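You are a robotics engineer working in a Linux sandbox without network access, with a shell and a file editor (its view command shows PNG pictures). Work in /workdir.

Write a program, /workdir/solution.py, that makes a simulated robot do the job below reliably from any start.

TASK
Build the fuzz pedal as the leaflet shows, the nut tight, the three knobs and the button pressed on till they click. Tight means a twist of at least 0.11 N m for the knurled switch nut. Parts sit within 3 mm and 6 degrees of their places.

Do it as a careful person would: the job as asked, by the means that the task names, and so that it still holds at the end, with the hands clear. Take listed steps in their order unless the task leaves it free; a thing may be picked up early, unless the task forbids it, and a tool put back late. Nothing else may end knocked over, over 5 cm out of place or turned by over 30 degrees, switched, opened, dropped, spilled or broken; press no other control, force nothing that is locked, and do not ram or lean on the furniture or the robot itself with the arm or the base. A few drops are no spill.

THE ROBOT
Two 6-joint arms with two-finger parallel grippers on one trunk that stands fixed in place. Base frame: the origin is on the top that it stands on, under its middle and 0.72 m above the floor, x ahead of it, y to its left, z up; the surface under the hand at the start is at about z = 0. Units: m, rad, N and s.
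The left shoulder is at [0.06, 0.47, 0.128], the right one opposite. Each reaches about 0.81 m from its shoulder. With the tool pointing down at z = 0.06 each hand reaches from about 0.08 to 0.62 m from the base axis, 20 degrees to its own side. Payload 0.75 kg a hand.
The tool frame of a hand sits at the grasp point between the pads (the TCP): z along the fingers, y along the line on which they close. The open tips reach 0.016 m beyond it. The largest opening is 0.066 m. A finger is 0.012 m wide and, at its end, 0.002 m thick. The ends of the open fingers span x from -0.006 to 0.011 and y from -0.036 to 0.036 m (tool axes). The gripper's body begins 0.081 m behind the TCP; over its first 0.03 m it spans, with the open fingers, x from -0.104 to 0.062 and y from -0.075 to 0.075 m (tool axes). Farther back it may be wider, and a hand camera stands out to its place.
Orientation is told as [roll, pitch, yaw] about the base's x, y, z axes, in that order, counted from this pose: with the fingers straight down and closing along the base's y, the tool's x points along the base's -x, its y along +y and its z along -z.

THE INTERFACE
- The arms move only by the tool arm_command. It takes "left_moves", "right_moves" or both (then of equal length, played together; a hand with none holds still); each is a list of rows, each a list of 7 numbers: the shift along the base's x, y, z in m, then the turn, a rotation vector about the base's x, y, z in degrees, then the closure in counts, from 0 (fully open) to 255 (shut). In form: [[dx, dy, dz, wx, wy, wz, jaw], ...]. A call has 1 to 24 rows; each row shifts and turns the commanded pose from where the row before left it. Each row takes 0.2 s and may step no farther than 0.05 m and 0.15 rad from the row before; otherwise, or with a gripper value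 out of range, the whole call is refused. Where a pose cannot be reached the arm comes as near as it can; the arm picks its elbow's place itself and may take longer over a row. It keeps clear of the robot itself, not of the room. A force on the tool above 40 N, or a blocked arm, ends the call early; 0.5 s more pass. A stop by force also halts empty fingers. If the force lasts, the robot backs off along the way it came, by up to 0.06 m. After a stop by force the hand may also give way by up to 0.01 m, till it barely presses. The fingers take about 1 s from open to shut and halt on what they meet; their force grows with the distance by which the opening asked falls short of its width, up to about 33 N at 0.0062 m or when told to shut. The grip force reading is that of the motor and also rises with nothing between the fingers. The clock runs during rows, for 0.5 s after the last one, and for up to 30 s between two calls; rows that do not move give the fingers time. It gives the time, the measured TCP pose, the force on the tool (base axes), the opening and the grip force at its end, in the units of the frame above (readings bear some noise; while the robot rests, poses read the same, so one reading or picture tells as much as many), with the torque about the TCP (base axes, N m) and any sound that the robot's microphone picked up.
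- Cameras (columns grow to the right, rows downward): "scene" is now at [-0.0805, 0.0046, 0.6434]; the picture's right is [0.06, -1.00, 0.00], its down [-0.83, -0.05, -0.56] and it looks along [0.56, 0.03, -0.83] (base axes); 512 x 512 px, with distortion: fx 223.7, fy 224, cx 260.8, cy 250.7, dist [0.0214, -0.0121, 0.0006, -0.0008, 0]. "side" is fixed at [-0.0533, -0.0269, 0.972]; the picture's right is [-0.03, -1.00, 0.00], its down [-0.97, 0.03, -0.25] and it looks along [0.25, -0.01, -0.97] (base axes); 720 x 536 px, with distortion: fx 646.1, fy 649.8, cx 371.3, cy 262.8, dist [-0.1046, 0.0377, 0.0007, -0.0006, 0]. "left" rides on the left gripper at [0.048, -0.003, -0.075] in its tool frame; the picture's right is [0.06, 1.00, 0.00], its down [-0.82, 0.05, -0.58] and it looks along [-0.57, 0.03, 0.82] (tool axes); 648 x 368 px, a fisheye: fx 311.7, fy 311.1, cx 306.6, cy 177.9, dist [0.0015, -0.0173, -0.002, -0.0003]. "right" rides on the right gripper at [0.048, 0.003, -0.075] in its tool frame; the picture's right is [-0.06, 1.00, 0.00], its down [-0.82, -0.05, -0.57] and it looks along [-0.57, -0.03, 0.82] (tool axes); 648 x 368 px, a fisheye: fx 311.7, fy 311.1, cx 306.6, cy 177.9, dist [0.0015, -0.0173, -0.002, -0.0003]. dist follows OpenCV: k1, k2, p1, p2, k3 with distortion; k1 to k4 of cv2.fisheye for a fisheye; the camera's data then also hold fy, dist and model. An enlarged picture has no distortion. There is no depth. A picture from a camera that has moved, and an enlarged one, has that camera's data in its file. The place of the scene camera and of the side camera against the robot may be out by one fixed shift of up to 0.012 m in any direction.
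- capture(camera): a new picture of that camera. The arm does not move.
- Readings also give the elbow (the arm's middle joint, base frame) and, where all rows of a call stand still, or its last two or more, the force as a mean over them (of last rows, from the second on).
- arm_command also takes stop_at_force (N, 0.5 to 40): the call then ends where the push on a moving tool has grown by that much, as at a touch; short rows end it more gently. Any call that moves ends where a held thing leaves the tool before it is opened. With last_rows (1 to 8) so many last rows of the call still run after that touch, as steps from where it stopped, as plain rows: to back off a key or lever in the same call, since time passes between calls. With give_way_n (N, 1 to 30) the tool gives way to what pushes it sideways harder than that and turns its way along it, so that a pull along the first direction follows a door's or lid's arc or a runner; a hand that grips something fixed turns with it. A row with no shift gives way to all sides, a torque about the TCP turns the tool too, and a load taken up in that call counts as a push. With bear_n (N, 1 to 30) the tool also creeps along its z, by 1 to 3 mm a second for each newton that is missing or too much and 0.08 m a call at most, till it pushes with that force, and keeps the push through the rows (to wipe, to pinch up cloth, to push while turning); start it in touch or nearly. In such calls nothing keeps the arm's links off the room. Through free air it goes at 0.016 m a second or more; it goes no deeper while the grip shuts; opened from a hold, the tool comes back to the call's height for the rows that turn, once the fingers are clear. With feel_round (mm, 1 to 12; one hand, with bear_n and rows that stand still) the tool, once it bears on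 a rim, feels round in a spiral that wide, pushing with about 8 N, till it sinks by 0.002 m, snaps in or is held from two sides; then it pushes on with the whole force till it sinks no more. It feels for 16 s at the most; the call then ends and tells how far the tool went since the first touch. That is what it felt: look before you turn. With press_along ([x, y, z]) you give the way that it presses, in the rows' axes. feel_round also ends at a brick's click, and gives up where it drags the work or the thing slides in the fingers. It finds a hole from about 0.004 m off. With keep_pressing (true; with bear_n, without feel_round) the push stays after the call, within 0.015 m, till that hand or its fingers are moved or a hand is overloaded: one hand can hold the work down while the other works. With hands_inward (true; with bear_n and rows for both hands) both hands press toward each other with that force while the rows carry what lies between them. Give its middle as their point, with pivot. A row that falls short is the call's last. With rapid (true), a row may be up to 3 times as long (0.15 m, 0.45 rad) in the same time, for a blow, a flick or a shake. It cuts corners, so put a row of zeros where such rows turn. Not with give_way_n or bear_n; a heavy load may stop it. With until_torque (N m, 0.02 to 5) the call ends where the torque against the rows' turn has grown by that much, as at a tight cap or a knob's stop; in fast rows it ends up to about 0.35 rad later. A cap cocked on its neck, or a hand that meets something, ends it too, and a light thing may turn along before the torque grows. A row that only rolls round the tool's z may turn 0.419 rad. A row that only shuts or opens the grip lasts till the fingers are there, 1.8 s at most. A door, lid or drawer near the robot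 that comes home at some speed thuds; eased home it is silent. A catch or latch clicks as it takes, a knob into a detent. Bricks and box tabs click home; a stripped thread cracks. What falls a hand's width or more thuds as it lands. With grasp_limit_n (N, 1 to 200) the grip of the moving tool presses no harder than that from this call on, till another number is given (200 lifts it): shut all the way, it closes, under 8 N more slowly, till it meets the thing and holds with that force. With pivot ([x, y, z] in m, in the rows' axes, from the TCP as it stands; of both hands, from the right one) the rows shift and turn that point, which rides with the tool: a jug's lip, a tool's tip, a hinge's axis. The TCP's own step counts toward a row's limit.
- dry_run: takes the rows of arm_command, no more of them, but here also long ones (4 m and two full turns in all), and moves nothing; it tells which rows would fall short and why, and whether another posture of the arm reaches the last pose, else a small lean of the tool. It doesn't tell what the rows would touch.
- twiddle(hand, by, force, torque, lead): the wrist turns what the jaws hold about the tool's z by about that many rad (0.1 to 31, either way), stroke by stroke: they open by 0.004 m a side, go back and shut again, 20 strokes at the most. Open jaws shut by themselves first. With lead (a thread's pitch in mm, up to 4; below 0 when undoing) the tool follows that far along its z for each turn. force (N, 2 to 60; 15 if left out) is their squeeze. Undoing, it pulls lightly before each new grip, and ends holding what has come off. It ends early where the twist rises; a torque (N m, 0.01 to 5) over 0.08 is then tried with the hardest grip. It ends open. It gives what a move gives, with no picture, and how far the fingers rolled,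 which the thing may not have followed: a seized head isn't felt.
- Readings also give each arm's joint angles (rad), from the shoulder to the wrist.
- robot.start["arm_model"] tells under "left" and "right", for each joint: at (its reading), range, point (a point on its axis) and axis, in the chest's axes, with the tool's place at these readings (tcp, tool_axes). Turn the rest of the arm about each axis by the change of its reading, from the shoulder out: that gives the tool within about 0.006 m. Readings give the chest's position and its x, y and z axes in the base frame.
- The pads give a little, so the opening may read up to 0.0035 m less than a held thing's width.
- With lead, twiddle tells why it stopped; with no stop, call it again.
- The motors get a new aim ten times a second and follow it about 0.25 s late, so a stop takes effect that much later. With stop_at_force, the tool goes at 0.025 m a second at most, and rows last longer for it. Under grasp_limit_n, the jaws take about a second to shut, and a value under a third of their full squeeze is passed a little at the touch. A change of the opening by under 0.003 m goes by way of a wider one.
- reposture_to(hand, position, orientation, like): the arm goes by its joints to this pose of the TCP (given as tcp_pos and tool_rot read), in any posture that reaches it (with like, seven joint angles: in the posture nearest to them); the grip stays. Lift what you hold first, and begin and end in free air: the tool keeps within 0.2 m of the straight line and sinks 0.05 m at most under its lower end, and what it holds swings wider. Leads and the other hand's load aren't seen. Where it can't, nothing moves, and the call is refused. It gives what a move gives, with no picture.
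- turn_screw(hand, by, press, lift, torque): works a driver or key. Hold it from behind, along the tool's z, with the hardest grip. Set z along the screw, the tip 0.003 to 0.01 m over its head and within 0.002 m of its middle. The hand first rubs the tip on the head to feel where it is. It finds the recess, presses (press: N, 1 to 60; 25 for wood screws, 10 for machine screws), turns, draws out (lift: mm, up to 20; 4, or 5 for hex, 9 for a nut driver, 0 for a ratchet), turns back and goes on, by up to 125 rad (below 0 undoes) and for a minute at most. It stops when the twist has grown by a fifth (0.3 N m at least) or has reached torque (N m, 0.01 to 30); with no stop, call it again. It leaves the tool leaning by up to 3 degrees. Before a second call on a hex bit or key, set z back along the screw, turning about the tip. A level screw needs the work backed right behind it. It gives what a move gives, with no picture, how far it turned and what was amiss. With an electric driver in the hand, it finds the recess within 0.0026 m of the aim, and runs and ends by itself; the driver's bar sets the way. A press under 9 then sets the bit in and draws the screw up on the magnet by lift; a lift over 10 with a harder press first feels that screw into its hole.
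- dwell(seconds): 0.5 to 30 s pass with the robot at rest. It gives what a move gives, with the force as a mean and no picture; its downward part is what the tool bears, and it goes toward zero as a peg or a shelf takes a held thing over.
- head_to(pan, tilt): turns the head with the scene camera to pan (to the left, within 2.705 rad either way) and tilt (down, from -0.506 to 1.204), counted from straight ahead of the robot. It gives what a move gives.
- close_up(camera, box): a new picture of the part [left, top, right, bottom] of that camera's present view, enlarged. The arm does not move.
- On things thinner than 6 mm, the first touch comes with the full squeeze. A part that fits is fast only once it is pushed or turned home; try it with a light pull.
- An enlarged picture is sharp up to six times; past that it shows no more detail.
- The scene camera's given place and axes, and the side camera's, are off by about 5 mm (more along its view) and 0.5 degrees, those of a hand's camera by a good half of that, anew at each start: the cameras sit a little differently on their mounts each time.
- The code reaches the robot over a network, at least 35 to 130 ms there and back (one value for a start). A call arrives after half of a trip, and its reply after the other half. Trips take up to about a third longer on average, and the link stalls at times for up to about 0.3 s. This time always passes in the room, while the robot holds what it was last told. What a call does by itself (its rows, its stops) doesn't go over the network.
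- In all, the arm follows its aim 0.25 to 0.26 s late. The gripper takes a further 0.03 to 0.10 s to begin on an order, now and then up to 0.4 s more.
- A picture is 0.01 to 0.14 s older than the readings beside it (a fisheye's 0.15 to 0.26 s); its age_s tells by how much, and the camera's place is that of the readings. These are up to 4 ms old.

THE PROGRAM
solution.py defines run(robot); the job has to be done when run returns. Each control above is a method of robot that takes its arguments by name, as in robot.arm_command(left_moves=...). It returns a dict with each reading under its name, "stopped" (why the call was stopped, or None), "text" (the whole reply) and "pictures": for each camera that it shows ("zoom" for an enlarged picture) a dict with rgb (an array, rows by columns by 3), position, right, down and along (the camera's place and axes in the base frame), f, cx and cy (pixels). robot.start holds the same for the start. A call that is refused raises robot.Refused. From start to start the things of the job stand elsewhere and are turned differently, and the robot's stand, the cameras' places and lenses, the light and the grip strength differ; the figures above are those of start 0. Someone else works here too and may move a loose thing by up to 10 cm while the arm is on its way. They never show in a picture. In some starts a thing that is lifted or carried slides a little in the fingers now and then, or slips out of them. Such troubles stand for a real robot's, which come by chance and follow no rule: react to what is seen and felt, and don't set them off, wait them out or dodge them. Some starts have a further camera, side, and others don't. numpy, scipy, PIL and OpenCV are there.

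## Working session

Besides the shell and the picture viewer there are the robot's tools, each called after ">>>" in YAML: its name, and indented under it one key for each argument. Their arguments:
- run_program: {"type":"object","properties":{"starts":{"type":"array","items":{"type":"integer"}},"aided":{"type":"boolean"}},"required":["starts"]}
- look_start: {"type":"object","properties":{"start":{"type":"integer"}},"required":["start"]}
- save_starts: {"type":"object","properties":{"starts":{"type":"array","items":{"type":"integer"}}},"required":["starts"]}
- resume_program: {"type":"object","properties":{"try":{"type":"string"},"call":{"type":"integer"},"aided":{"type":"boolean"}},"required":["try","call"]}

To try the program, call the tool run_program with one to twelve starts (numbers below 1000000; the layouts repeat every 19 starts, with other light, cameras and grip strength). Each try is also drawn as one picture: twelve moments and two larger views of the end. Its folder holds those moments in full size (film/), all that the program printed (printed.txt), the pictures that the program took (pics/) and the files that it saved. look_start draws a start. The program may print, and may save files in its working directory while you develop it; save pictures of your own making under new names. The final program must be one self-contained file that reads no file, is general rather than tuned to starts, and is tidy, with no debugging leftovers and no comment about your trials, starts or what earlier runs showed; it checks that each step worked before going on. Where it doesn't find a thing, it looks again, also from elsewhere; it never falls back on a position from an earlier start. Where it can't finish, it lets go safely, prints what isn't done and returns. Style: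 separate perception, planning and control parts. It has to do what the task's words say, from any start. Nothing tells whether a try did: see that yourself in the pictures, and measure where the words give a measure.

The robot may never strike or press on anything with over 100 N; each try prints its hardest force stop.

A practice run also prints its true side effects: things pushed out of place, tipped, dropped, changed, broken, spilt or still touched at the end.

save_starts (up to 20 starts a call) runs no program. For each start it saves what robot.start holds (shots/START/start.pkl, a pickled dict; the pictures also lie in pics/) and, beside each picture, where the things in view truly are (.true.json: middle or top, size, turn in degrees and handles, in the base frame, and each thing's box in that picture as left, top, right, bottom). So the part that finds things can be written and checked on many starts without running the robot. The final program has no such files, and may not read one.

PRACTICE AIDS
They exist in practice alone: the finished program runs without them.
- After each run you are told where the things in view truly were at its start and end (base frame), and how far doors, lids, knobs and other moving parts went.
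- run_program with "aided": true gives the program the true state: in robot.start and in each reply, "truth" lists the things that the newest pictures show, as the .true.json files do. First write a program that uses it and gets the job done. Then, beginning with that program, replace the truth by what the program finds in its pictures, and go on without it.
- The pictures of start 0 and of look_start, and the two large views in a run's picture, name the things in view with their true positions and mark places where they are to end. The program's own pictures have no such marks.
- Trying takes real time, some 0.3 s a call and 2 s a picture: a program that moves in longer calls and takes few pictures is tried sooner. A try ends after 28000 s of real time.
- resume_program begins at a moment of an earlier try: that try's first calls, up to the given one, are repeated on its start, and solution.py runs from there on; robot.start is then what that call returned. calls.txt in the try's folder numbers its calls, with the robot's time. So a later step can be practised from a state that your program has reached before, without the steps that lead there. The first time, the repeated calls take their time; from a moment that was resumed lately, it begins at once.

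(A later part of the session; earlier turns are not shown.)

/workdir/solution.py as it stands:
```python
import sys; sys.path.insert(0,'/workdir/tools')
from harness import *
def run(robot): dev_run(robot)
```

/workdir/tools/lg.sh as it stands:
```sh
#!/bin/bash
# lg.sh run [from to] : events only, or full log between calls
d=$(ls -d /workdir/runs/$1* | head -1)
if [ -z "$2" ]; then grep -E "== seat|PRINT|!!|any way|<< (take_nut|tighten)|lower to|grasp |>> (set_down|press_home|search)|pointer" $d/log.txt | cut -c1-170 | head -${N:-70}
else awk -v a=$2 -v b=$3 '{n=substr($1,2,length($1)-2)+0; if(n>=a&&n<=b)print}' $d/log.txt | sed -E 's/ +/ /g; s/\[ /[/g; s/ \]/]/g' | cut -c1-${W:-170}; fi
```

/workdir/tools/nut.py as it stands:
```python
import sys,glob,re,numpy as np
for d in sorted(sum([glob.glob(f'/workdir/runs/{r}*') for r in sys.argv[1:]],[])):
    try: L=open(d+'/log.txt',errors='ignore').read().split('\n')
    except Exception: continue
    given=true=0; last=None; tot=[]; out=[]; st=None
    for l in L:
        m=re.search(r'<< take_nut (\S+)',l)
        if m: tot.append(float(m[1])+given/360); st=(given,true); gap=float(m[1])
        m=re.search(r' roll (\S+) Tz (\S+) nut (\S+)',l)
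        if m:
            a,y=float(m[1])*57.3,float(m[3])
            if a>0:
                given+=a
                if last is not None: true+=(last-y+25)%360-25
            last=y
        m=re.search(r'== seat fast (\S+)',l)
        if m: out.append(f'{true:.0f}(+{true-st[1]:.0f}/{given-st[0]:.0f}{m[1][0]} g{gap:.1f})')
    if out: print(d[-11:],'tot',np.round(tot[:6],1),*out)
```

>>> run_program:
  starts: [57,61,62,64,58,87,75,72,59,66]
  aided: true

```text
start 57: the program ran to its end; ended at 867 s after 653 calls; force stops 0; side effects: none; picture: runs/045_start57/film.png
truly, at the start (base frame, m): pedal base middle [0.178, -0.026, 0.029], turned 70.0 degrees; block battery middle [0.26, 0.122, 0.014], turned -4.0 degrees; circuit board middle [0.121, 0.114, 0.022], turned 174.0 degrees; pedal shell middle [0.087, 0.259, 0.02], turned -113.0 degrees; nylon washer middle [0.16, -0.12, 0.017], turned -90.0 degrees; knurled switch nut middle [0.361, -0.065, 0.004], turned 97.0 degrees; footswitch button middle [0.076, 0.042, 0.006], turned 155.0 degrees; blue pedal knob middle [0.132, -0.16, 0.016], turned 103.0 degrees; red pedal knob middle [0.102, -0.262, 0.008], turned -121.0 degrees; cream pedal knob middle [0.358, 0.025, 0.008], turned -82.0 degrees; boom microphone middle [0.38, -0.17, 0.287], turned 90.0 degrees; pedal leaflet middle [0.504, -0.02, 0.133], turned -90.0 degrees; case board middle [0.205, 0.23, 0.008], turned -90.0 degrees; knob board middle [0.19, -0.175, 0.008], turned -90.0 degrees; pickup leaflet middle [0.504, 0.405, 0.133], turned -90.0 degrees
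truly, at the end (base frame, m): pedal base middle [0.177, -0.016, 0.029], turned 66.0 degrees; block battery middle [0.185, -0.019, 0.014], turned 66.0 degrees; circuit board middle [0.15, -0.003, 0.028], turned 65.0 degrees; pedal shell middle [0.177, -0.015, 0.019], turned 64.0 degrees; nylon washer middle [0.212, -0.031, 0.035], turned 31.0 degrees; knurled switch nut middle [0.212, -0.032, 0.04], turned 12.0 degrees; footswitch button middle [0.212, -0.032, 0.056], turned 175.0 degrees; blue pedal knob middle [0.162, -0.009, 0.043], turned -47.0 degrees; red pedal knob middle [0.134, -0.013, 0.043], turned 65.0 degrees; cream pedal knob middle [0.147, 0.016, 0.043], turned 66.0 degrees; pickup leaflet middle [0.504, 0.405, 0.133], turned -90.0 degrees; case board middle [0.205, 0.23, 0.008], turned -90.0 degrees; boom microphone middle [0.38, -0.17, 0.287], turned 90.0 degrees; knob board middle [0.19, -0.175, 0.008], turned -90.0 degrees
[653] the pedal is built
calls 653 t 867 real 2382

start 61: the program ran to its end; ended at 953 s after 699 calls; force stops 0; side effects: none; picture: runs/045_start61/film.png
truly, at the start (base frame, m): pedal base middle [0.218, 0.029, 0.029], turned -70.0 degrees; block battery middle [0.22, 0.138, 0.014], turned 16.0 degrees; circuit board middle [0.379, 0.333, 0.025], turned -140.0 degrees; pedal shell middle [0.422, 0.018, 0.014], turned -148.0 degrees; nylon washer middle [0.26, -0.12, 0.017], turned -90.0 degrees; knurled switch nut middle [0.229, -0.182, 0.012], turned 142.0 degrees; footswitch button middle [0.232, -0.308, 0.006], turned -144.0 degrees; blue pedal knob middle [0.207, -0.058, 0.008], turned -53.0 degrees; red pedal knob middle [0.48, -0.282, 0.008], turned -13.0 degrees; cream pedal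 knob middle [0.418, -0.236, 0.008], turned 72.0 degrees; boom microphone middle [0.48, -0.17, 0.287], turned 90.0 degrees; knob board middle [0.29, -0.175, 0.008], turned -90.0 degrees; case board middle [0.323, 0.234, 0.008], turned -92.0 degrees; pedal leaflet middle [0.604, -0.02, 0.133], turned -90.0 degrees; pickup leaflet middle [0.604, 0.405, 0.133], turned -90.0 degrees
truly, at the end (base frame, m): pedal base middle [0.21, 0.011, 0.029], turned -128.0 degrees; block battery middle [0.202, 0.016, 0.014], turned -128.0 degrees; circuit board middle [0.233, -0.008, 0.028], turned -129.0 degrees; pedal shell middle [0.21, 0.01, 0.019], turned -130.0 degrees; nylon washer middle [0.18, 0.034, 0.035], turned 55.0 degrees; knurled switch nut middle [0.179, 0.035, 0.04], turned 175.0 degrees; footswitch button middle [0.179, 0.035, 0.056], turned -65.0 degrees; blue pedal knob middle [0.222, 0.001, 0.043], turned -129.0 degrees; red pedal knob middle [0.251, -0.002, 0.043], turned -129.0 degrees; cream pedal knob middle [0.231, -0.027, 0.043], turned -130.0 degrees; case board middle [0.323, 0.234, 0.008], turned -92.0 degrees; knob board middle [0.29, -0.175, 0.008], turned -90.0 degrees; pickup leaflet middle [0.604, 0.405, 0.133], turned -90.0 degrees; boom microphone middle [0.48, -0.17, 0.287], turned 90.0 degrees
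[227] the washer does not sit right; taking it up again
[699] the pedal is built
calls 699 t 953 real 2626

start 62: the program ran to its end; ended at 887 s after 667 calls; force stops 0; side effects: none; picture: runs/045_start62/film.png
truly, at the start (base frame, m): pedal base middle [0.158, 0.067, 0.029], turned 103.0 degrees; block battery middle [0.158, 0.26, 0.015], turned -31.0 degrees; circuit board middle [0.306, 0.436, 0.017], turned 84.0 degrees; pedal shell middle [0.355, 0.174, 0.014], turned -51.0 degrees; nylon washer middle [0.21, -0.07, 0.017], turned -90.0 degrees; knurled switch nut middle [0.237, -0.308, 0.004], turned 110.0 degrees; footswitch button middle [0.38, -0.112, 0.006], turned 159.0 degrees; blue pedal knob middle [0.281, -0.253, 0.008], turned 70.0 degrees; red pedal knob middle [0.154, -0.118, 0.008], turned 124.0 degrees; cream pedal knob middle [0.249, -0.045, 0.016], turned -81.0 degrees; boom microphone middle [0.43, -0.12, 0.287], turned 90.0 degrees; knob board middle [0.24, -0.125, 0.008], turned -90.0 degrees; pedal leaflet middle [0.554, 0.03, 0.133], turned -90.0 degrees; case board middle [0.252, 0.302, 0.008], turned -85.0 degrees; pickup leaflet middle [0.554, 0.455, 0.133], turned -90.0 degrees
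truly, at the end (base frame, m): pedal base middle [0.173, 0.017, 0.029], turned 88.0 degrees; block battery middle [0.183, 0.015, 0.014], turned 88.0 degrees; circuit board middle [0.144, 0.017, 0.028], turned 88.0 degrees; pedal shell middle [0.174, 0.017, 0.019], turned 87.0 degrees; nylon washer middle [0.213, 0.015, 0.035], turned -141.0 degrees; knurled switch nut middle [0.212, 0.015, 0.04], turned -106.0 degrees; footswitch button middle [0.212, 0.015, 0.056], turned -128.0 degrees; blue pedal knob middle [0.158, 0.017, 0.043], turned 87.0 degrees; red pedal knob middle [0.133, 0.002, 0.043], turned 88.0 degrees; cream pedal knob middle [0.134, 0.034, 0.043], turned 87.0 degrees; case board middle [0.252, 0.302, 0.008], turned -85.0 degrees; pickup leaflet middle [0.554, 0.455, 0.133], turned -90.0 degrees; boom microphone middle [0.43, -0.12, 0.287], turned 90.0 degrees; knob board middle [0.24, -0.125, 0.008], turned -90.0 degrees
[667] the pedal is built
calls 667 t 887 real 2405

start 64: the program ran to its end; ended at 857 s after 615 calls; force stops 0; side effects: none; picture: runs/045_start64/film.png
truly, at the start (base frame, m): pedal base middle [0.178, 0.052, 0.029], turned 90.0 degrees; block battery middle [0.088, 0.135, 0.009], turned -50.0 degrees; circuit board middle [0.408, 0.085, 0.017], turned -43.0 degrees; pedal shell middle [0.386, 0.374, 0.022], turned 46.0 degrees; nylon washer middle [0.26, -0.07, 0.017], turned -90.0 degrees; knurled switch nut middle [0.348, 0.004, 0.004], turned -123.0 degrees; footswitch button middle [0.363, -0.078, 0.011], turned 101.0 degrees; blue pedal knob middle [0.202, -0.136, 0.008], turned 125.0 degrees; red pedal knob middle [0.212, 0.119, 0.008], turned -166.0 degrees; cream pedal knob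 middle [0.297, -0.262, 0.008], turned 99.0 degrees; boom microphone middle [0.48, -0.12, 0.287], turned 90.0 degrees; knob board middle [0.29, -0.125, 0.008], turned -90.0 degrees; case board middle [0.345, 0.278, 0.008], turned -110.0 degrees; pedal leaflet middle [0.604, 0.03, 0.133], turned -90.0 degrees; pickup leaflet middle [0.604, 0.455, 0.133], turned -90.0 degrees
truly, at the end (base frame, m): pedal base middle [0.178, 0.05, 0.029], turned 85.0 degrees; block battery middle [0.188, 0.048, 0.014], turned 85.0 degrees; circuit board middle [0.149, 0.053, 0.028], turned 83.0 degrees; pedal shell middle [0.179, 0.05, 0.019], turned 84.0 degrees; nylon washer middle [0.218, 0.045, 0.035], turned 57.0 degrees; knurled switch nut middle [0.217, 0.046, 0.04], turned 55.0 degrees; footswitch button middle [0.217, 0.046, 0.056], turned -157.0 degrees; blue pedal knob middle [0.162, 0.052, 0.043], turned 84.0 degrees; red pedal knob middle [0.137, 0.039, 0.043], turned 84.0 degrees; cream pedal knob middle [0.141, 0.07, 0.043], turned 84.0 degrees; case board middle [0.345, 0.278, 0.008], turned -110.0 degrees; pickup leaflet middle [0.604, 0.455, 0.133], turned -90.0 degrees; knob board middle [0.289, -0.125, 0.008], turned -90.0 degrees; boom microphone middle [0.48, -0.12, 0.287], turned 90.0 degrees
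[82] the circuit board is not where it was seen
[615] the pedal is built
calls 615 t 857 real 2328

start 58: the program ran to its end; ended at 1026 s after 736 calls; force stops 0; side effects: none; picture: runs/045_start58/film.png
truly, at the start (base frame, m): pedal base middle [0.199, 0.118, 0.029], turned 95.0 degrees; block battery middle [0.315, 0.347, 0.017], turned 115.0 degrees; circuit board middle [0.316, 0.164, 0.023], turned 64.0 degrees; pedal shell middle [0.42, 0.204, 0.018], turned 162.0 degrees; nylon washer middle [0.26, -0.07, 0.017], turned -90.0 degrees; knurled switch nut middle [0.256, -0.178, 0.012], turned -106.0 degrees; footswitch button middle [0.161, 0.029, 0.006], turned -105.0 degrees; blue pedal knob middle [0.301, -0.133, 0.016], turned 93.0 degrees; red pedal knob middle [0.42, 0.026, 0.008], turned -52.0 degrees; cream pedal knob middle [0.365, -0.217, 0.008], turned -128.0 degrees; boom microphone middle [0.48, -0.12, 0.287], turned 90.0 degrees; knob board middle [0.29, -0.125, 0.008], turned -90.0 degrees; case board middle [0.302, 0.277, 0.008], turned -96.0 degrees; pedal leaflet middle [0.604, 0.03, 0.133], turned -90.0 degrees; pickup leaflet middle [0.604, 0.455, 0.133], turned -90.0 degrees
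truly, at the end (base frame, m): pedal base middle [0.26, 0.009, 0.029], turned 84.0 degrees; block battery middle [0.27, 0.009, 0.014], turned 84.0 degrees; circuit board middle [0.231, 0.013, 0.028], turned 83.0 degrees; pedal shell middle [0.26, 0.01, 0.019], turned 83.0 degrees; nylon washer middle [0.298, 0.005, 0.035], turned -119.0 degrees; knurled switch nut middle [0.299, 0.005, 0.04], turned 104.0 degrees; footswitch button middle [0.299, 0.005, 0.056], turned 143.0 degrees; blue pedal knob middle [0.245, 0.012, 0.043], turned 101.0 degrees; red pedal knob middle [0.219, -0.001, 0.043], turned 83.0 degrees; cream pedal knob middle [0.223, 0.03, 0.043], turned 84.0 degrees; case board middle [0.302, 0.277, 0.008], turned -96.0 degrees; pickup leaflet middle [0.604, 0.455, 0.133], turned -90.0 degrees; knob board middle [0.29, -0.125, 0.008], turned -90.0 degrees; boom microphone middle [0.48, -0.12, 0.287], turned 90.0 degrees
[147] the left hand was stopped in row 14 (left hand): the held thing left the tool
[148] the shell has left the fingers
[266] the washer does not sit right; taking it up again
[736] the pedal is built
calls 736 t 1026 real 2599

start 87: the program ran to its end; ended at 879 s after 663 calls; force stops 0; side effects: none; picture: runs/045_start87/film.png
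truly, at the start (base frame, m): pedal base middle [0.383, -0.111, 0.029], turned -92.0 degrees; block battery middle [0.371, -0.009, 0.009], turned -164.0 degrees; circuit board middle [0.216, 0.059, 0.017], turned -46.0 degrees; pedal shell middle [0.263, 0.38, 0.02], turned -86.0 degrees; nylon washer middle [0.21, -0.12, 0.017], turned -90.0 degrees; knurled switch nut middle [0.191, -0.312, 0.004], turned 54.0 degrees; footswitch button middle [0.185, -0.269, 0.01], turned -3.0 degrees; blue pedal knob middle [0.114, 0.045, 0.008], turned -180.0 degrees; red pedal knob middle [0.386, -0.276, 0.008], turned 155.0 degrees; cream pedal knob middle [0.374, -0.203, 0.008], turned -161.0 degrees; boom microphone middle [0.43, -0.17, 0.287], turned 90.0 degrees; knob board middle [0.24, -0.175, 0.008], turned -90.0 degrees; pedal leaflet middle [0.554, -0.02, 0.133], turned -90.0 degrees; case board middle [0.251, 0.259, 0.008], turned -97.0 degrees
truly, at the end (base frame, m): pedal base middle [0.192, -0.033, 0.029], turned 80.0 degrees; block battery middle [0.202, -0.033, 0.014], turned 79.0 degrees; circuit board middle [0.163, -0.027, 0.028], turned 78.0 degrees; pedal shell middle [0.191, -0.032, 0.019], turned 78.0 degrees; nylon washer middle [0.23, -0.04, 0.035], turned -174.0 degrees; knurled switch nut middle [0.231, -0.04, 0.04], turned 26.0 degrees; footswitch button middle [0.231, -0.04, 0.056], turned 63.0 degrees; blue pedal knob middle [0.176, -0.03, 0.043], turned 77.0 degrees; red pedal knob middle [0.15, -0.041, 0.043], turned 78.0 degrees; cream pedal knob middle [0.156, -0.009, 0.043], turned 77.0 degrees; case board middle [0.251, 0.259, 0.008], turned -97.0 degrees; pickup leaflet middle [0.554, 0.405, 0.133], turned -90.0 degrees; boom microphone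 middle [0.43, -0.17, 0.287], turned 90.0 degrees; knob board middle [0.24, -0.175, 0.008], turned -90.0 degrees
[143] the shell does not lie as it seemed to
[663] the pedal is built
calls 663 t 879 real 2378

start 75: the program ran to its end; ended at 892 s after 677 calls; force stops 0; side effects: none; picture: runs/045_start75/film.png
truly, at the start (base frame, m): pedal base middle [0.344, -0.047, 0.029], turned -14.0 degrees; block battery middle [0.391, 0.081, 0.009], turned -37.0 degrees; circuit board middle [0.371, 0.182, 0.021], turned 172.0 degrees; pedal shell middle [0.301, 0.281, 0.022], turned -67.0 degrees; nylon washer middle [0.21, -0.17, 0.017], turned -90.0 degrees; knurled switch nut middle [0.183, -0.131, 0.008], turned 73.0 degrees; footswitch button middle [0.267, 0.025, 0.006], turned -67.0 degrees; blue pedal knob middle [0.224, 0.017, 0.008], turned 120.0 degrees; red pedal knob middle [0.327, -0.133, 0.008], turned 171.0 degrees; cream pedal knob middle [0.199, -0.372, 0.008], turned -132.0 degrees; boom microphone middle [0.43, -0.22, 0.287], turned 90.0 degrees; case board middle [0.255, 0.18, 0.008], turned -90.0 degrees; knob board middle [0.24, -0.225, 0.008], turned -90.0 degrees; pedal leaflet middle [0.556, -0.084, 0.133], turned -90.0 degrees; pickup leaflet middle [0.554, 0.355, 0.133], turned -90.0 degrees
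truly, at the end (base frame, m): pedal base middle [0.188, -0.054, 0.029], turned 81.0 degrees; block battery middle [0.199, -0.056, 0.014], turned 81.0 degrees; circuit board middle [0.158, -0.049, 0.028], turned 81.0 degrees; pedal shell middle [0.188, -0.053, 0.019], turned 79.0 degrees; nylon washer middle [0.227, -0.06, 0.035], turned 173.0 degrees; knurled switch nut middle [0.227, -0.06, 0.04], turned -44.0 degrees; footswitch button middle [0.227, -0.06, 0.056], turned -59.0 degrees; blue pedal knob middle [0.172, -0.051, 0.043], turned 79.0 degrees; red pedal knob middle [0.146, -0.063, 0.043], turned 81.0 degrees; cream pedal knob middle [0.151, -0.031, 0.043], turned 80.0 degrees; boom microphone middle [0.43, -0.22, 0.287], turned 90.0 degrees; knob board middle [0.24, -0.225, 0.008], turned -90.0 degrees; pickup leaflet middle [0.554, 0.355, 0.133], turned -90.0 degrees; case board middle [0.255, 0.18, 0.008], turned -90.0 degrees
[189] the shell is not well between the fingers
[677] the pedal is built
calls 677 t 892 real 2485

start 72: the program ran to its end; ended at 868 s after 640 calls; force stops 0; side effects: none; picture: runs/045_start72/film.png
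truly, at the start (base frame, m): pedal base middle [0.342, -0.034, 0.029], turned -94.0 degrees; block battery middle [0.17, -0.107, 0.009], turned -126.0 degrees; circuit board middle [0.255, -0.187, 0.031], turned 164.0 degrees; pedal shell middle [0.422, 0.207, 0.02], turned 74.0 degrees; nylon washer middle [0.263, -0.161, 0.017], turned -88.0 degrees; knurled switch nut middle [0.323, -0.343, 0.004], turned 16.0 degrees; footswitch button middle [0.271, -0.368, 0.006], turned -54.0 degrees; blue pedal knob middle [0.413, -0.132, 0.008], turned 14.0 degrees; red pedal knob middle [0.167, 0.018, 0.008], turned -145.0 degrees; cream pedal knob middle [0.069, -0.18, 0.008], turned 164.0 degrees; pickup leaflet middle [0.604, 0.355, 0.133], turned -90.0 degrees; boom microphone middle [0.48, -0.22, 0.287], turned 90.0 degrees; case board middle [0.306, 0.218, 0.008], turned -107.0 degrees; knob board middle [0.29, -0.225, 0.008], turned -90.0 degrees
truly, at the end (base frame, m): pedal base middle [0.237, -0.016, 0.029], turned -65.0 degrees; block battery middle [0.228, -0.02, 0.014], turned -65.0 degrees; circuit board middle [0.265, -0.004, 0.028], turned -67.0 degrees; pedal shell middle [0.237, -0.017, 0.019], turned -68.0 degrees; nylon washer middle [0.201, -0.032, 0.035], turned -11.0 degrees; knurled switch nut middle [0.201, -0.032, 0.04], turned -19.0 degrees; footswitch button middle [0.201, -0.032, 0.056], turned -15.0 degrees; blue pedal knob middle [0.252, -0.01, 0.043], turned -67.0 degrees; red pedal knob middle [0.267, 0.014, 0.043], turned -67.0 degrees; cream pedal knob middle [0.28, -0.015, 0.043], turned -67.0 degrees; knob board middle [0.29, -0.225, 0.008], turned -90.0 degrees; case board middle [0.306, 0.218, 0.008], turned -107.0 degrees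; boom microphone middle [0.48, -0.22, 0.287], turned 90.0 degrees; pickup leaflet middle [0.604, 0.355, 0.133], turned -90.0 degrees
[640] the pedal is built
calls 640 t 868 real 2309

start 59: the program ran to its end; ended at 1034 s after 758 calls; force stops 0; side effects: none; picture: runs/045_start59/film.png
truly, at the start (base frame, m): pedal base middle [0.136, -0.02, 0.029], turned -128.0 degrees; block battery middle [0.248, 0.39, 0.009], turned -175.0 degrees; circuit board middle [0.315, 0.193, 0.021], turned 90.0 degrees; pedal shell middle [0.178, 0.084, 0.014], turned 86.0 degrees; nylon washer middle [0.16, -0.12, 0.017], turned -90.0 degrees; knurled switch nut middle [0.322, 0.084, 0.004], turned -161.0 degrees; footswitch button middle [0.264, -0.07, 0.006], turned -157.0 degrees; blue pedal knob middle [0.253, -0.235, 0.016], turned 148.0 degrees; red pedal knob middle [0.233, 0.012, 0.008], turned 76.0 degrees; cream pedal knob middle [0.145, -0.29, 0.008], turned 95.0 degrees; boom microphone middle [0.38, -0.17, 0.287], turned 90.0 degrees; pedal leaflet middle [0.504, -0.02, 0.133], turned -90.0 degrees; case board middle [0.205, 0.23, 0.008], turned -90.0 degrees; knob board middle [0.19, -0.175, 0.008], turned -90.0 degrees; pickup leaflet middle [0.504, 0.405, 0.133], turned -90.0 degrees
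truly, at the end (base frame, m): pedal base middle [0.174, -0.019, 0.029], turned -19.0 degrees; block battery middle [0.171, -0.029, 0.014], turned -18.0 degrees; circuit board middle [0.185, 0.009, 0.028], turned -20.0 degrees; pedal shell middle [0.175, -0.02, 0.019], turned -21.0 degrees; nylon washer middle [0.162, -0.056, 0.035], turned 7.0 degrees; knurled switch nut middle [0.162, -0.056, 0.04], turned 178.0 degrees; footswitch button middle [0.162, -0.056, 0.056], turned -176.0 degrees; blue pedal knob middle [0.18, -0.004, 0.043], turned -20.0 degrees; red pedal knob middle [0.173, 0.024, 0.043], turned -20.0 degrees; cream pedal knob middle [0.203, 0.013, 0.043], turned -21.0 degrees; pickup leaflet middle [0.504, 0.405, 0.133], turned -90.0 degrees; boom microphone middle [0.38, -0.17, 0.287], turned 90.0 degrees; case board middle [0.205, 0.23, 0.008], turned -90.0 degrees; knob board middle [0.19, -0.175, 0.008], turned -90.0 degrees
[252] the washer does not sit right; taking it up again
[758] the pedal is built
calls 758 t 1034 real 2773

start 66: the program ran to its end; ended at 1155 s after 813 calls; force stops 0; side effects: none; picture: runs/045_start66/film.png
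truly, at the start (base frame, m): pedal base middle [0.268, 0.052, 0.029], turned -17.0 degrees; block battery middle [0.299, 0.275, 0.017], turned 43.0 degrees; circuit board middle [0.427, 0.071, 0.017], turned -94.0 degrees; pedal shell middle [0.429, 0.225, 0.019], turned -34.0 degrees; nylon washer middle [0.26, -0.07, 0.017], turned -90.0 degrees; knurled switch nut middle [0.42, -0.097, 0.004], turned -111.0 degrees; footswitch button middle [0.406, -0.011, 0.006], turned 7.0 degrees; blue pedal knob middle [0.361, -0.257, 0.008], turned 50.0 degrees; red pedal knob middle [0.207, -0.053, 0.008], turned -19.0 degrees; cream pedal knob middle [0.231, -0.275, 0.008], turned -159.0 degrees; boom microphone middle [0.48, -0.12, 0.287], turned 90.0 degrees; knob board middle [0.29, -0.125, 0.008], turned -90.0 degrees; case board middle [0.325, 0.276, 0.008], turned -124.0 degrees; pedal leaflet middle [0.604, 0.03, 0.133], turned -90.0 degrees; pickup leaflet middle [0.604, 0.455, 0.133], turned -90.0 degrees
truly, at the end (base frame, m): pedal base middle [0.186, 0.033, 0.029], turned 90.0 degrees; block battery middle [0.195, 0.033, 0.014], turned 91.0 degrees; circuit board middle [0.156, 0.033, 0.028], turned 89.0 degrees; pedal shell middle [0.186, 0.033, 0.019], turned 90.0 degrees; nylon washer middle [0.226, 0.033, 0.035], turned -77.0 degrees; knurled switch nut middle [0.225, 0.033, 0.04], turned -97.0 degrees; footswitch button middle [0.225, 0.033, 0.056], turned 40.0 degrees; blue pedal knob middle [0.17, 0.033, 0.043], turned 90.0 degrees; red pedal knob middle [0.146, 0.017, 0.043], turned 91.0 degrees; cream pedal knob middle [0.146, 0.049, 0.043], turned 89.0 degrees; case board middle [0.325, 0.276, 0.008], turned -124.0 degrees; pickup leaflet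 middle [0.604, 0.455, 0.133], turned -90.0 degrees; knob board middle [0.29, -0.125, 0.008], turned -90.0 degrees; boom microphone middle [0.48, -0.12, 0.287], turned 90.0 degrees
[78] the left hand was stopped in row 7 (left hand): the held thing left the tool
[79] the battery has left the fingers
[264] the washer does not sit right; taking it up again
[308] the nut is not where it was seen
[813] the pedal is built
calls 813 t 1155 real 2894
```

```bash
cd /workdir; for s in 57 58; do echo == $s; grep -a -A200 "== step blue" runs/045_start$s/log.txt | grep -aE "blue|pointer" | sed -E 's/ +/ /g; s/\[ /[/g; s/ \]/]/g' | cut -c1-150 | head -20; done; grep -ah pointer runs/04[0145]*/log.txt | sed 's/.*, //; s/]//' | sort -n | head -12 | tr '\n' ' '
```

```text
== 57
[583] == step blue t=767
[583] >> pick blue
[583] grasp blue ('right', 'cost 0.7 open 31 z in part', array([0., 0., -1.]), 'cam side', array([-0.3, -1.])) 0.8s
[585] >> recognise blue
[586] level blue 0.78 73 merit 57 tilt 1
[586] fit blue 0.78 73 chi 0 f1533 innov [-0.3 0. -0.4 0.3 0.4 -0.] sd [4.6 4.5 4.1 8. 8. 4.] 0.4s
[586] colour blue blue
[586] pointer [-2.56, 0.09]
[586] grasp blue ('right', 'cost 0.9 open 31 z in part', array([0., 0., -1.]), 'cam side', array([0.6, -0.8])) 0.8s
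[588] fit blue 0.52 73 chi 1 f1637 innov [-0.4 0.3 -0.3 0.1 -0.2 1.8] sd [1.5 1.4 1.1 0.4 0.4 6.4] 0.2s
[591] fit blue 0.58 81 chi 0 f1661 innov [-0. 0.3 0.4 -0. -0.2 -0.5] sd [1.3 1.2 1. 1.5 1.5 4.1] 0.3s
[595] == step blue t=790
[595] >> deliver blue
[596] fit blue 0.51 64 chi 1 f1700 innov [-0.1 0.8 0.5 0.1 0.1 -0.3] sd [1.3 1.3 1.2 3.4 3.4 4.] 0.2s
[596] >> insert blue
[600] fit blue 0.55 68 chi 0 f1729 innov [0. 0.1 0.3 -0. -0. 0.4] sd [0.5 0.5 0.6 1.5 1.5 3.] 0.3s
[604] fit blue 0.55 69 chi 0 f1729 innov [0. 0. 0.1 0. 0. -0.3] sd [0.5 0.5 0.6 1.5 1.5 2.2] 0.2s
[605] lined up blue True [0.2 -0.6 14. 0.1 -0. -0.2] true [1.4 -1.3 14. 0. 0. -113.] tilt 0
[610] fit blue 0.59 74 chi 0 f1729 innov [-0. 0. 0. -0.1 0. -0.7] sd [0.5 0.5 0.6 1.5 1.5 1.9] 0.2s
[616] fit blue 0.52 74 chi 1 f1613 innov [-0.4 0.9 0.2 0.7 0. 0.6] sd [1.3 1. 1. 1.5 1.5 1.9] 0.2s
== 58
[663] == step blue t=912
[663] >> pick blue
[663] grasp blue ('right', 'cost 2.5 open 31 z in part', array([0., 0., -1.]), 'cam side', array([-0.7, -0.7])) 2.9s
[665] >> recognise blue
[666] level blue 0.79 76 merit 60 tilt 0
[666] fit blue 0.79 76 chi 0 f1418 innov [3.3 -0.3 -0.6 -0.1 -0.4 0.] sd [5.5 4.4 4.1 8. 8. 4.] 1.1s
[666] colour blue blue
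[666] pointer [1.61, 1.73]
[666] grasp blue ('right', 'cost 2.8 open 31 z in part', array([0., 0., -1.]), 'cam side', array([-1. , -0.1])) 2.1s
[668] fit blue 0.84 118 chi 0 f1683 innov [-0.8 0.5 0.2 0.1 0.2 0.5] sd [1.5 1.3 1.2 0.4 0.4 6.4] 0.2s
[671] fit blue 0.78 109 chi 1 f1748 innov [-0.8 -0.1 -0.1 0.1 0.1 0.2] sd [1.2 1.1 1.1 1.5 1.5 1.6] 0.3s
[674] == step blue t=938
[674] >> deliver blue
[675] fit blue 0.81 97 chi 0 f1769 innov [-0.8 0.2 -0.1 0.4 0.3 -0.2] sd [1.2 1.2 1.2 3.4 3.4 3.4] 0.4s
[675] >> insert blue
[678] fit blue 0.58 70 chi 2 f1764 innov [0. 0. 0.1 -0.3 -0. 2.9] sd [0.5 0.5 0.6 1.5 1.5 1.6] 0.2s
[682] fit blue 0.59 72 chi 4 f1767 innov [-0. -0. -0. -0. 0. 4.] sd [0.5 0.5 0.6 1.5 1.5 1.7] 0.3s
[684] lined up blue True [0.5 0.1 13.8 -0. -0.1 0.1] true [1.3 0.2 15. 0. 0. 21.] tilt 0
[690] fit blue 0.61 75 chi 4 f1764 innov [0. 0. 0.1 0. 0.1 3.5] sd [0.5 0.5 0.6 1.5 1.5 1.7] 0.2s
[696] fit blue 0.90 127 chi 98 f1684 innov [0.8 0.1 -0.2 0.2 -0.6 17.4] sd [1.3 0.9 1. 1.5 1.6 1.7] 0.3s
[483    pointer [2.18 1.77] [495    pointer [-0.93  1.92] [507    pointer [-0.41  0.12] [507    pointer [-1.82  2.06] [516    pointer [-1.39  2.  ] [523    pointer [-0.28  1.94] [523    pointer [-0.33  0.15] [524    pointer [-0.47  1.16] [533    pointer [-0.8   2.04] [535    pointer [1.32 2.03] [539    pointer [-0.42  0.1 ] [542    pointer [2.92 1.71] 
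```

```bash
cd /workdir && for c in "61 227" "58 266" "59 252" "66 264"; do set -- $c; echo == $1; W=150 tools/lg.sh 045_start$1 $(($2-16)) $2 | grep -E "fit (washer|switch)|lined|== seat"; done
```

```text
== 61
[211] fit switch 0.87 20 chi 1 f1762 innov [-0.5 0. -0.4 0.2 -0. -0.2] sd [1.3 0.4 0.5 0.2 0.2 1.8] 0.1s
[212] fit washer 0.81 73 chi 0 f1756 innov [0.1 0. -0.1 0. -0.1 0.] sd [0.5 0.5 0.6 1.5 1.5 8.] 0.1s
[215] fit switch 0.85 19 chi 1 f1762 innov [-0.4 0.1 -0.3 0.2 -0. -0.2] sd [1.3 0.4 0.4 0.2 0.2 1.8] 0.1s
[216] fit washer 0.81 75 chi 0 f1754 innov [-0. -0. 0.1 0. -0.1 -0.] sd [0.5 0.5 0.6 1.5 1.5 8.1] 0.1s
[219] fit switch 0.87 21 chi 1 f1767 innov [-0.3 0.1 -0.4 0.2 0. -0.2] sd [1.3 0.4 0.4 0.2 0.2 1.9] 0.1s
[220] fit washer 0.78 72 chi 0 f1754 innov [-0. -0. 0. 0. -0. 0.] sd [0.5 0.5 0.6 1.5 1.5 8.3] 0.2s
[221] lined up washer True [0.2 0. 12.5 -0.2 0. 0.1] true [0.3 1.4 13. 0. 0. 59.] tilt 1
[226] fit switch 0.90 21 chi 1 f1686 innov [-0.1 0.1 -0.6 0.1 -0. -0.] sd [1.3 0.5 0.5 0.2 0.2 1.9] 0.2s
[227] fit washer 0.51 53 chi 7 f1637 innov [-0.6 -0.8 -0.1 7.1 -8. -0.] sd [1.4 1.3 4.1 4.3 4.3 9.3] 0.4s
[227] == seat washer clicked False [0.4 0.7 -0.1 12.7 6.1 149.6] true [0.3 1.4 1. 0. 0. 58.] tilt 0 False
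== 58
[250] fit switch 0.78 17 chi 1 f1769 innov [0.3 -0. -0.3 0.2 -0. 0.2] sd [1.3 0.4 0.4 0.2 0.2 1.8] 0.2s
[251] fit washer 0.83 74 chi 0 f1764 innov [0. 0. -0. 0. -0. 0.] sd [0.5 0.5 0.6 1.5 1.5 8.3] 0.3s
[257] lined up washer True [0.3 0.4 13.1 -0.1 0. 0.] true [1.4 -2. 14. 0. 0. 149.] tilt 0
[262] fit switch 0.89 20 chi 2 f1688 innov [0.3 0. -0.8 0.3 -0. 0.2] sd [1.3 0.5 0.5 0.2 0.2 1.8] 0.1s
[263] fit washer 0.23 30 chi 10 f1612 innov [0.1 -0.5 8.2 7.8 7.5 0.1] sd [1.4 1.5 4.1 4.3 4.3 9.3] 0.1s
[264] fit washer 0.21 27 chi 10 f1433 innov [1.2 0.2 11.7 -18.4 0.5 0.2] sd [3.3 3.3 5.1 9. 9. 12.2] 0.2s
[266] fit washer 0.82 87 chi 0 f1508 innov [-0.1 -0.2 0.1 -0. -0. 0.] sd [2.3 2.8 3.9 6. 7. 9.] 0.4s
[266] == seat washer clicked False [-0.2 0. 9.4 33.9 1.3 53.2] true [-0.6 -1. 10. 0. 0. 154.] tilt 33 False
== 59
[239] fit switch 0.69 18 chi 0 f1773 innov [-0. -0.4 0.2 -0.1 -0.1 -0.] sd [1.3 0.5 0.4 0.2 0.2 1.8] 0.1s
[240] fit washer 0.77 71 chi 1 f1752 innov [-0. -0.1 0.1 -1.2 0.3 0.] sd [0.5 0.5 0.6 1.5 1.5 8.3] 0.8s
[243] lined up washer True [0.4 0.1 13.2 -0.4 0.4 0.1] true [-0.6 2. 14. 0. 0. -73.] tilt 1
[248] fit switch 0.69 15 chi 1 f1632 innov [0. 0.2 -0.8 0.1 -0.1 -0.] sd [1.3 0.6 0.5 0.2 0.2 1.8] 0.1s
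[249] fit washer 0.23 31 chi 9 f1551 innov [-0.8 -1.1 9.3 6.8 4.1 0.2] sd [1.4 1.6 4.1 4.3 4.3 9.3] 0.1s
[250] fit washer 0.24 34 chi 4 f1377 innov [-0.7 -0.2 9. -7.9 -2.9 -0.2] sd [3.3 3.4 5.1 9. 9. 12.2] 0.3s
[252] fit washer 0.88 97 chi 0 f1464 innov [-0. -0.1 0.2 0. 0. 0.] sd [2.1 2.9 4. 5.7 7.1 9.1] 0.2s
[252] == seat washer clicked False [0. -0.3 9.8 4.8 -48.4 -172.1] true [-0.7 1. 10. 0. 0. -72.] tilt 32 False
== 66
[248] fit washer 0.82 68 chi 60 f1735 innov [-0.2 -0.5 0.1 -11.5 4.5 0.] sd [0.5 0.5 0.6 1.5 1.5 8.3] 0.1s
[249] fit washer 0.83 70 chi 3 f1303 innov [-0.3 -0.7 0.4 -11.8 4.6 0.] sd [3. 3. 3. 8. 8. 11.4] 0.2s
[255] lined up washer True [0.6 0.8 13.8 0.3 -0.2 0.2] true [2. 0.8 14. 0. 0. -161.] tilt 1
[260] fit switch 0.60 22 chi 2 f1596 innov [-0.5 -0.3 0.5 -0.2 0.3 -0.2] sd [1.3 0.5 0.5 0.2 0.2 1.8] 0.1s
[261] fit washer 0.20 24 chi 1 f1516 innov [-0.5 -1.6 1.5 -0.3 -2.2 -0.] sd [1.5 1.6 4.2 4.3 4.3 12.2] 0.2s
[262] fit washer 0.28 30 chi 4 f1356 innov [-0.1 -1.8 1.6 5. -17. 0.] sd [3.3 3.4 5.1 9. 9. 14.5] 0.4s
[264] fit washer 0.82 80 chi 0 f1449 innov [-0. 0. -0. -0. 0. 0.] sd [2.2 2.9 4. 5.7 8.3 11.2] 0.4s
[264] == seat washer clicked False [0.3 -0.1 9.1 20.9 28.6 89.2] true [1. -0.1 10. 0. 0. -161.] tilt 32 False
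```

```bash
cd /workdir && ls && wc -l src/* && python3 tools/nut.py 045 && cat tools/lg.sh tools/sol.sh build.sh
```

```text
__pycache__
build.sh
lib.py
pics
runs
shots
solution.py
src
start0
tools
v
    25 src/00_head.py
    94 src/10_geometry.py
   144 src/20_shape.py
   225 src/25_parts.py
   234 src/30_fit.py
   121 src/35_belief.py
   266 src/40_survey.py
   212 src/45_eyes.py
    90 src/50_kinematics.py
   149 src/55_room.py
   124 src/60_grasps.py
   269 src/70_arm.py
   672 src/80_steps.py
  2625 total
045_start57 tot [5.5 5.7 5.8 6.1 6.2 6.1] 1922(+79/69T g0.9) 2165(+243/241F g0.6) 2212(+47/69T g-0.1) 2267(+55/69T g-0.3) 2275(+8/52T g-0.4) 2279(+4/34T g-0.4) 2284(+5/52T g-0.3)
045_start58 tot [5.6 5.7 5.7 5.8 5.7 5.7] 2071(+231/241F g0.8) 2194(+123/138F g-0.1) 2214(+20/52T g-0.5) 2215(+1/34T g-0.5) 2216(+1/34T g-0.6)
045_start59 tot [5.9 5.9 6.  6.1 6.1 6. ] 1973(+141/138F g0.7) 2071(+98/86T g0.3) 2172(+101/120F g0.0) 2208(+36/52T g-0.3) 2233(+25/52T g-0.4) 2244(+11/34T g-0.4) 2247(+3/34T g-0.5) 2248(+1/34T g-0.5)
045_start61 tot [6.  5.9 5.9 5.8 6.1 5.9] 2080(+250/241F g0.8) 2169(+89/86T g-0.0) 2253(+84/155F g-0.3) 2265(+12/52T g-0.2) 2276(+11/52T g-0.4) 2282(+6/34T g-0.2)
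045_start62 tot [5.7 5.5 5.6 5.7 5.6 5.8] 2092(+240/241F g0.5) 2249(+157/223F g-0.4) 2273(+24/69T g-1.0) 2276(+3/34T g-0.7) 2278(+2/34T g-0.5)
045_start64 tot [5.5 5.6 5.7 5.9 5.8 5.9] 2093(+253/241F g0.7) 2294(+201/223F g-0.1) 2308(+14/34T g-0.5) 2309(+1/34T g-0.5) 2311(+2/34T g-0.5)
045_start66 tot [5.7 5.7 5.6 5.7 5.9 5.9] 2076(+229/241F g0.5) 2136(+60/52T g0.1) 2165(+29/52T g-0.6) 2195(+30/52T g-0.4) 2223(+28/34T g-0.3) 2229(+6/52T g-0.4) 2234(+5/34T g-0.5)
045_start72 tot [5.5 5.6 5.7 5.7 5.8 5.8] 2067(+231/241F g0.6) 2229(+162/172F g0.0) 2240(+11/52T g-0.4) 2243(+3/34T g-0.4) 2245(+2/34T g-0.4)
045_start75 tot [5.8 5.9 5.9 5.8 5.9 6. ] 2082(+231/241F g0.8) 2217(+135/155F g0.1) 2236(+19/52T g-0.3) 2255(+19/34T g-0.5) 2255(+0/34T g-0.3)
045_start87 tot [5.5 5.8 5.6 5.7 5.7 5.9] 1955(+112/103F g0.8) 2197(+242/241F g0.2) 2219(+22/52T g-0.3) 2249(+30/52T g-0.3) 2262(+13/34T g-0.3)
#!/bin/bash
# lg.sh run [from to] : events only, or full log between calls
d=$(ls -d /workdir/runs/$1* | head -1)
if [ -z "$2" ]; then grep -E "== seat|PRINT|!!|any way|<< (take_nut|tighten)|lower to|grasp |>> (set_down|press_home|search)|pointer" $d/log.txt | cut -c1-170 | head -${N:-70}
else awk -v a=$2 -v b=$3 '{n=substr($1,2,length($1)-2)+0; if(n>=a&&n<=b)print}' $d/log.txt | sed -E 's/ +/ /g; s/\[ /[/g; s/ \]/]/g' | cut -c1-${W:-170}; fi
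#!/bin/bash
# sol.sh [run call]
cd /workdir; ./build.sh || exit 1
r=""; [ -n "$1" ] && r=", resume=('$(basename $(ls -d runs/$1* | head -1))', $2)"
printf "import sys; sys.path.insert(0,'/workdir/tools')\nfrom harness import *\ndef run(robot): dev_run(robot$r)\n" > solution.py
#!/bin/bash
cd /workdir; cat src/*.py > lib.py; python3 -c "import lib" && if [ "$1" = s ]; then cp lib.py solution.py; fi
```

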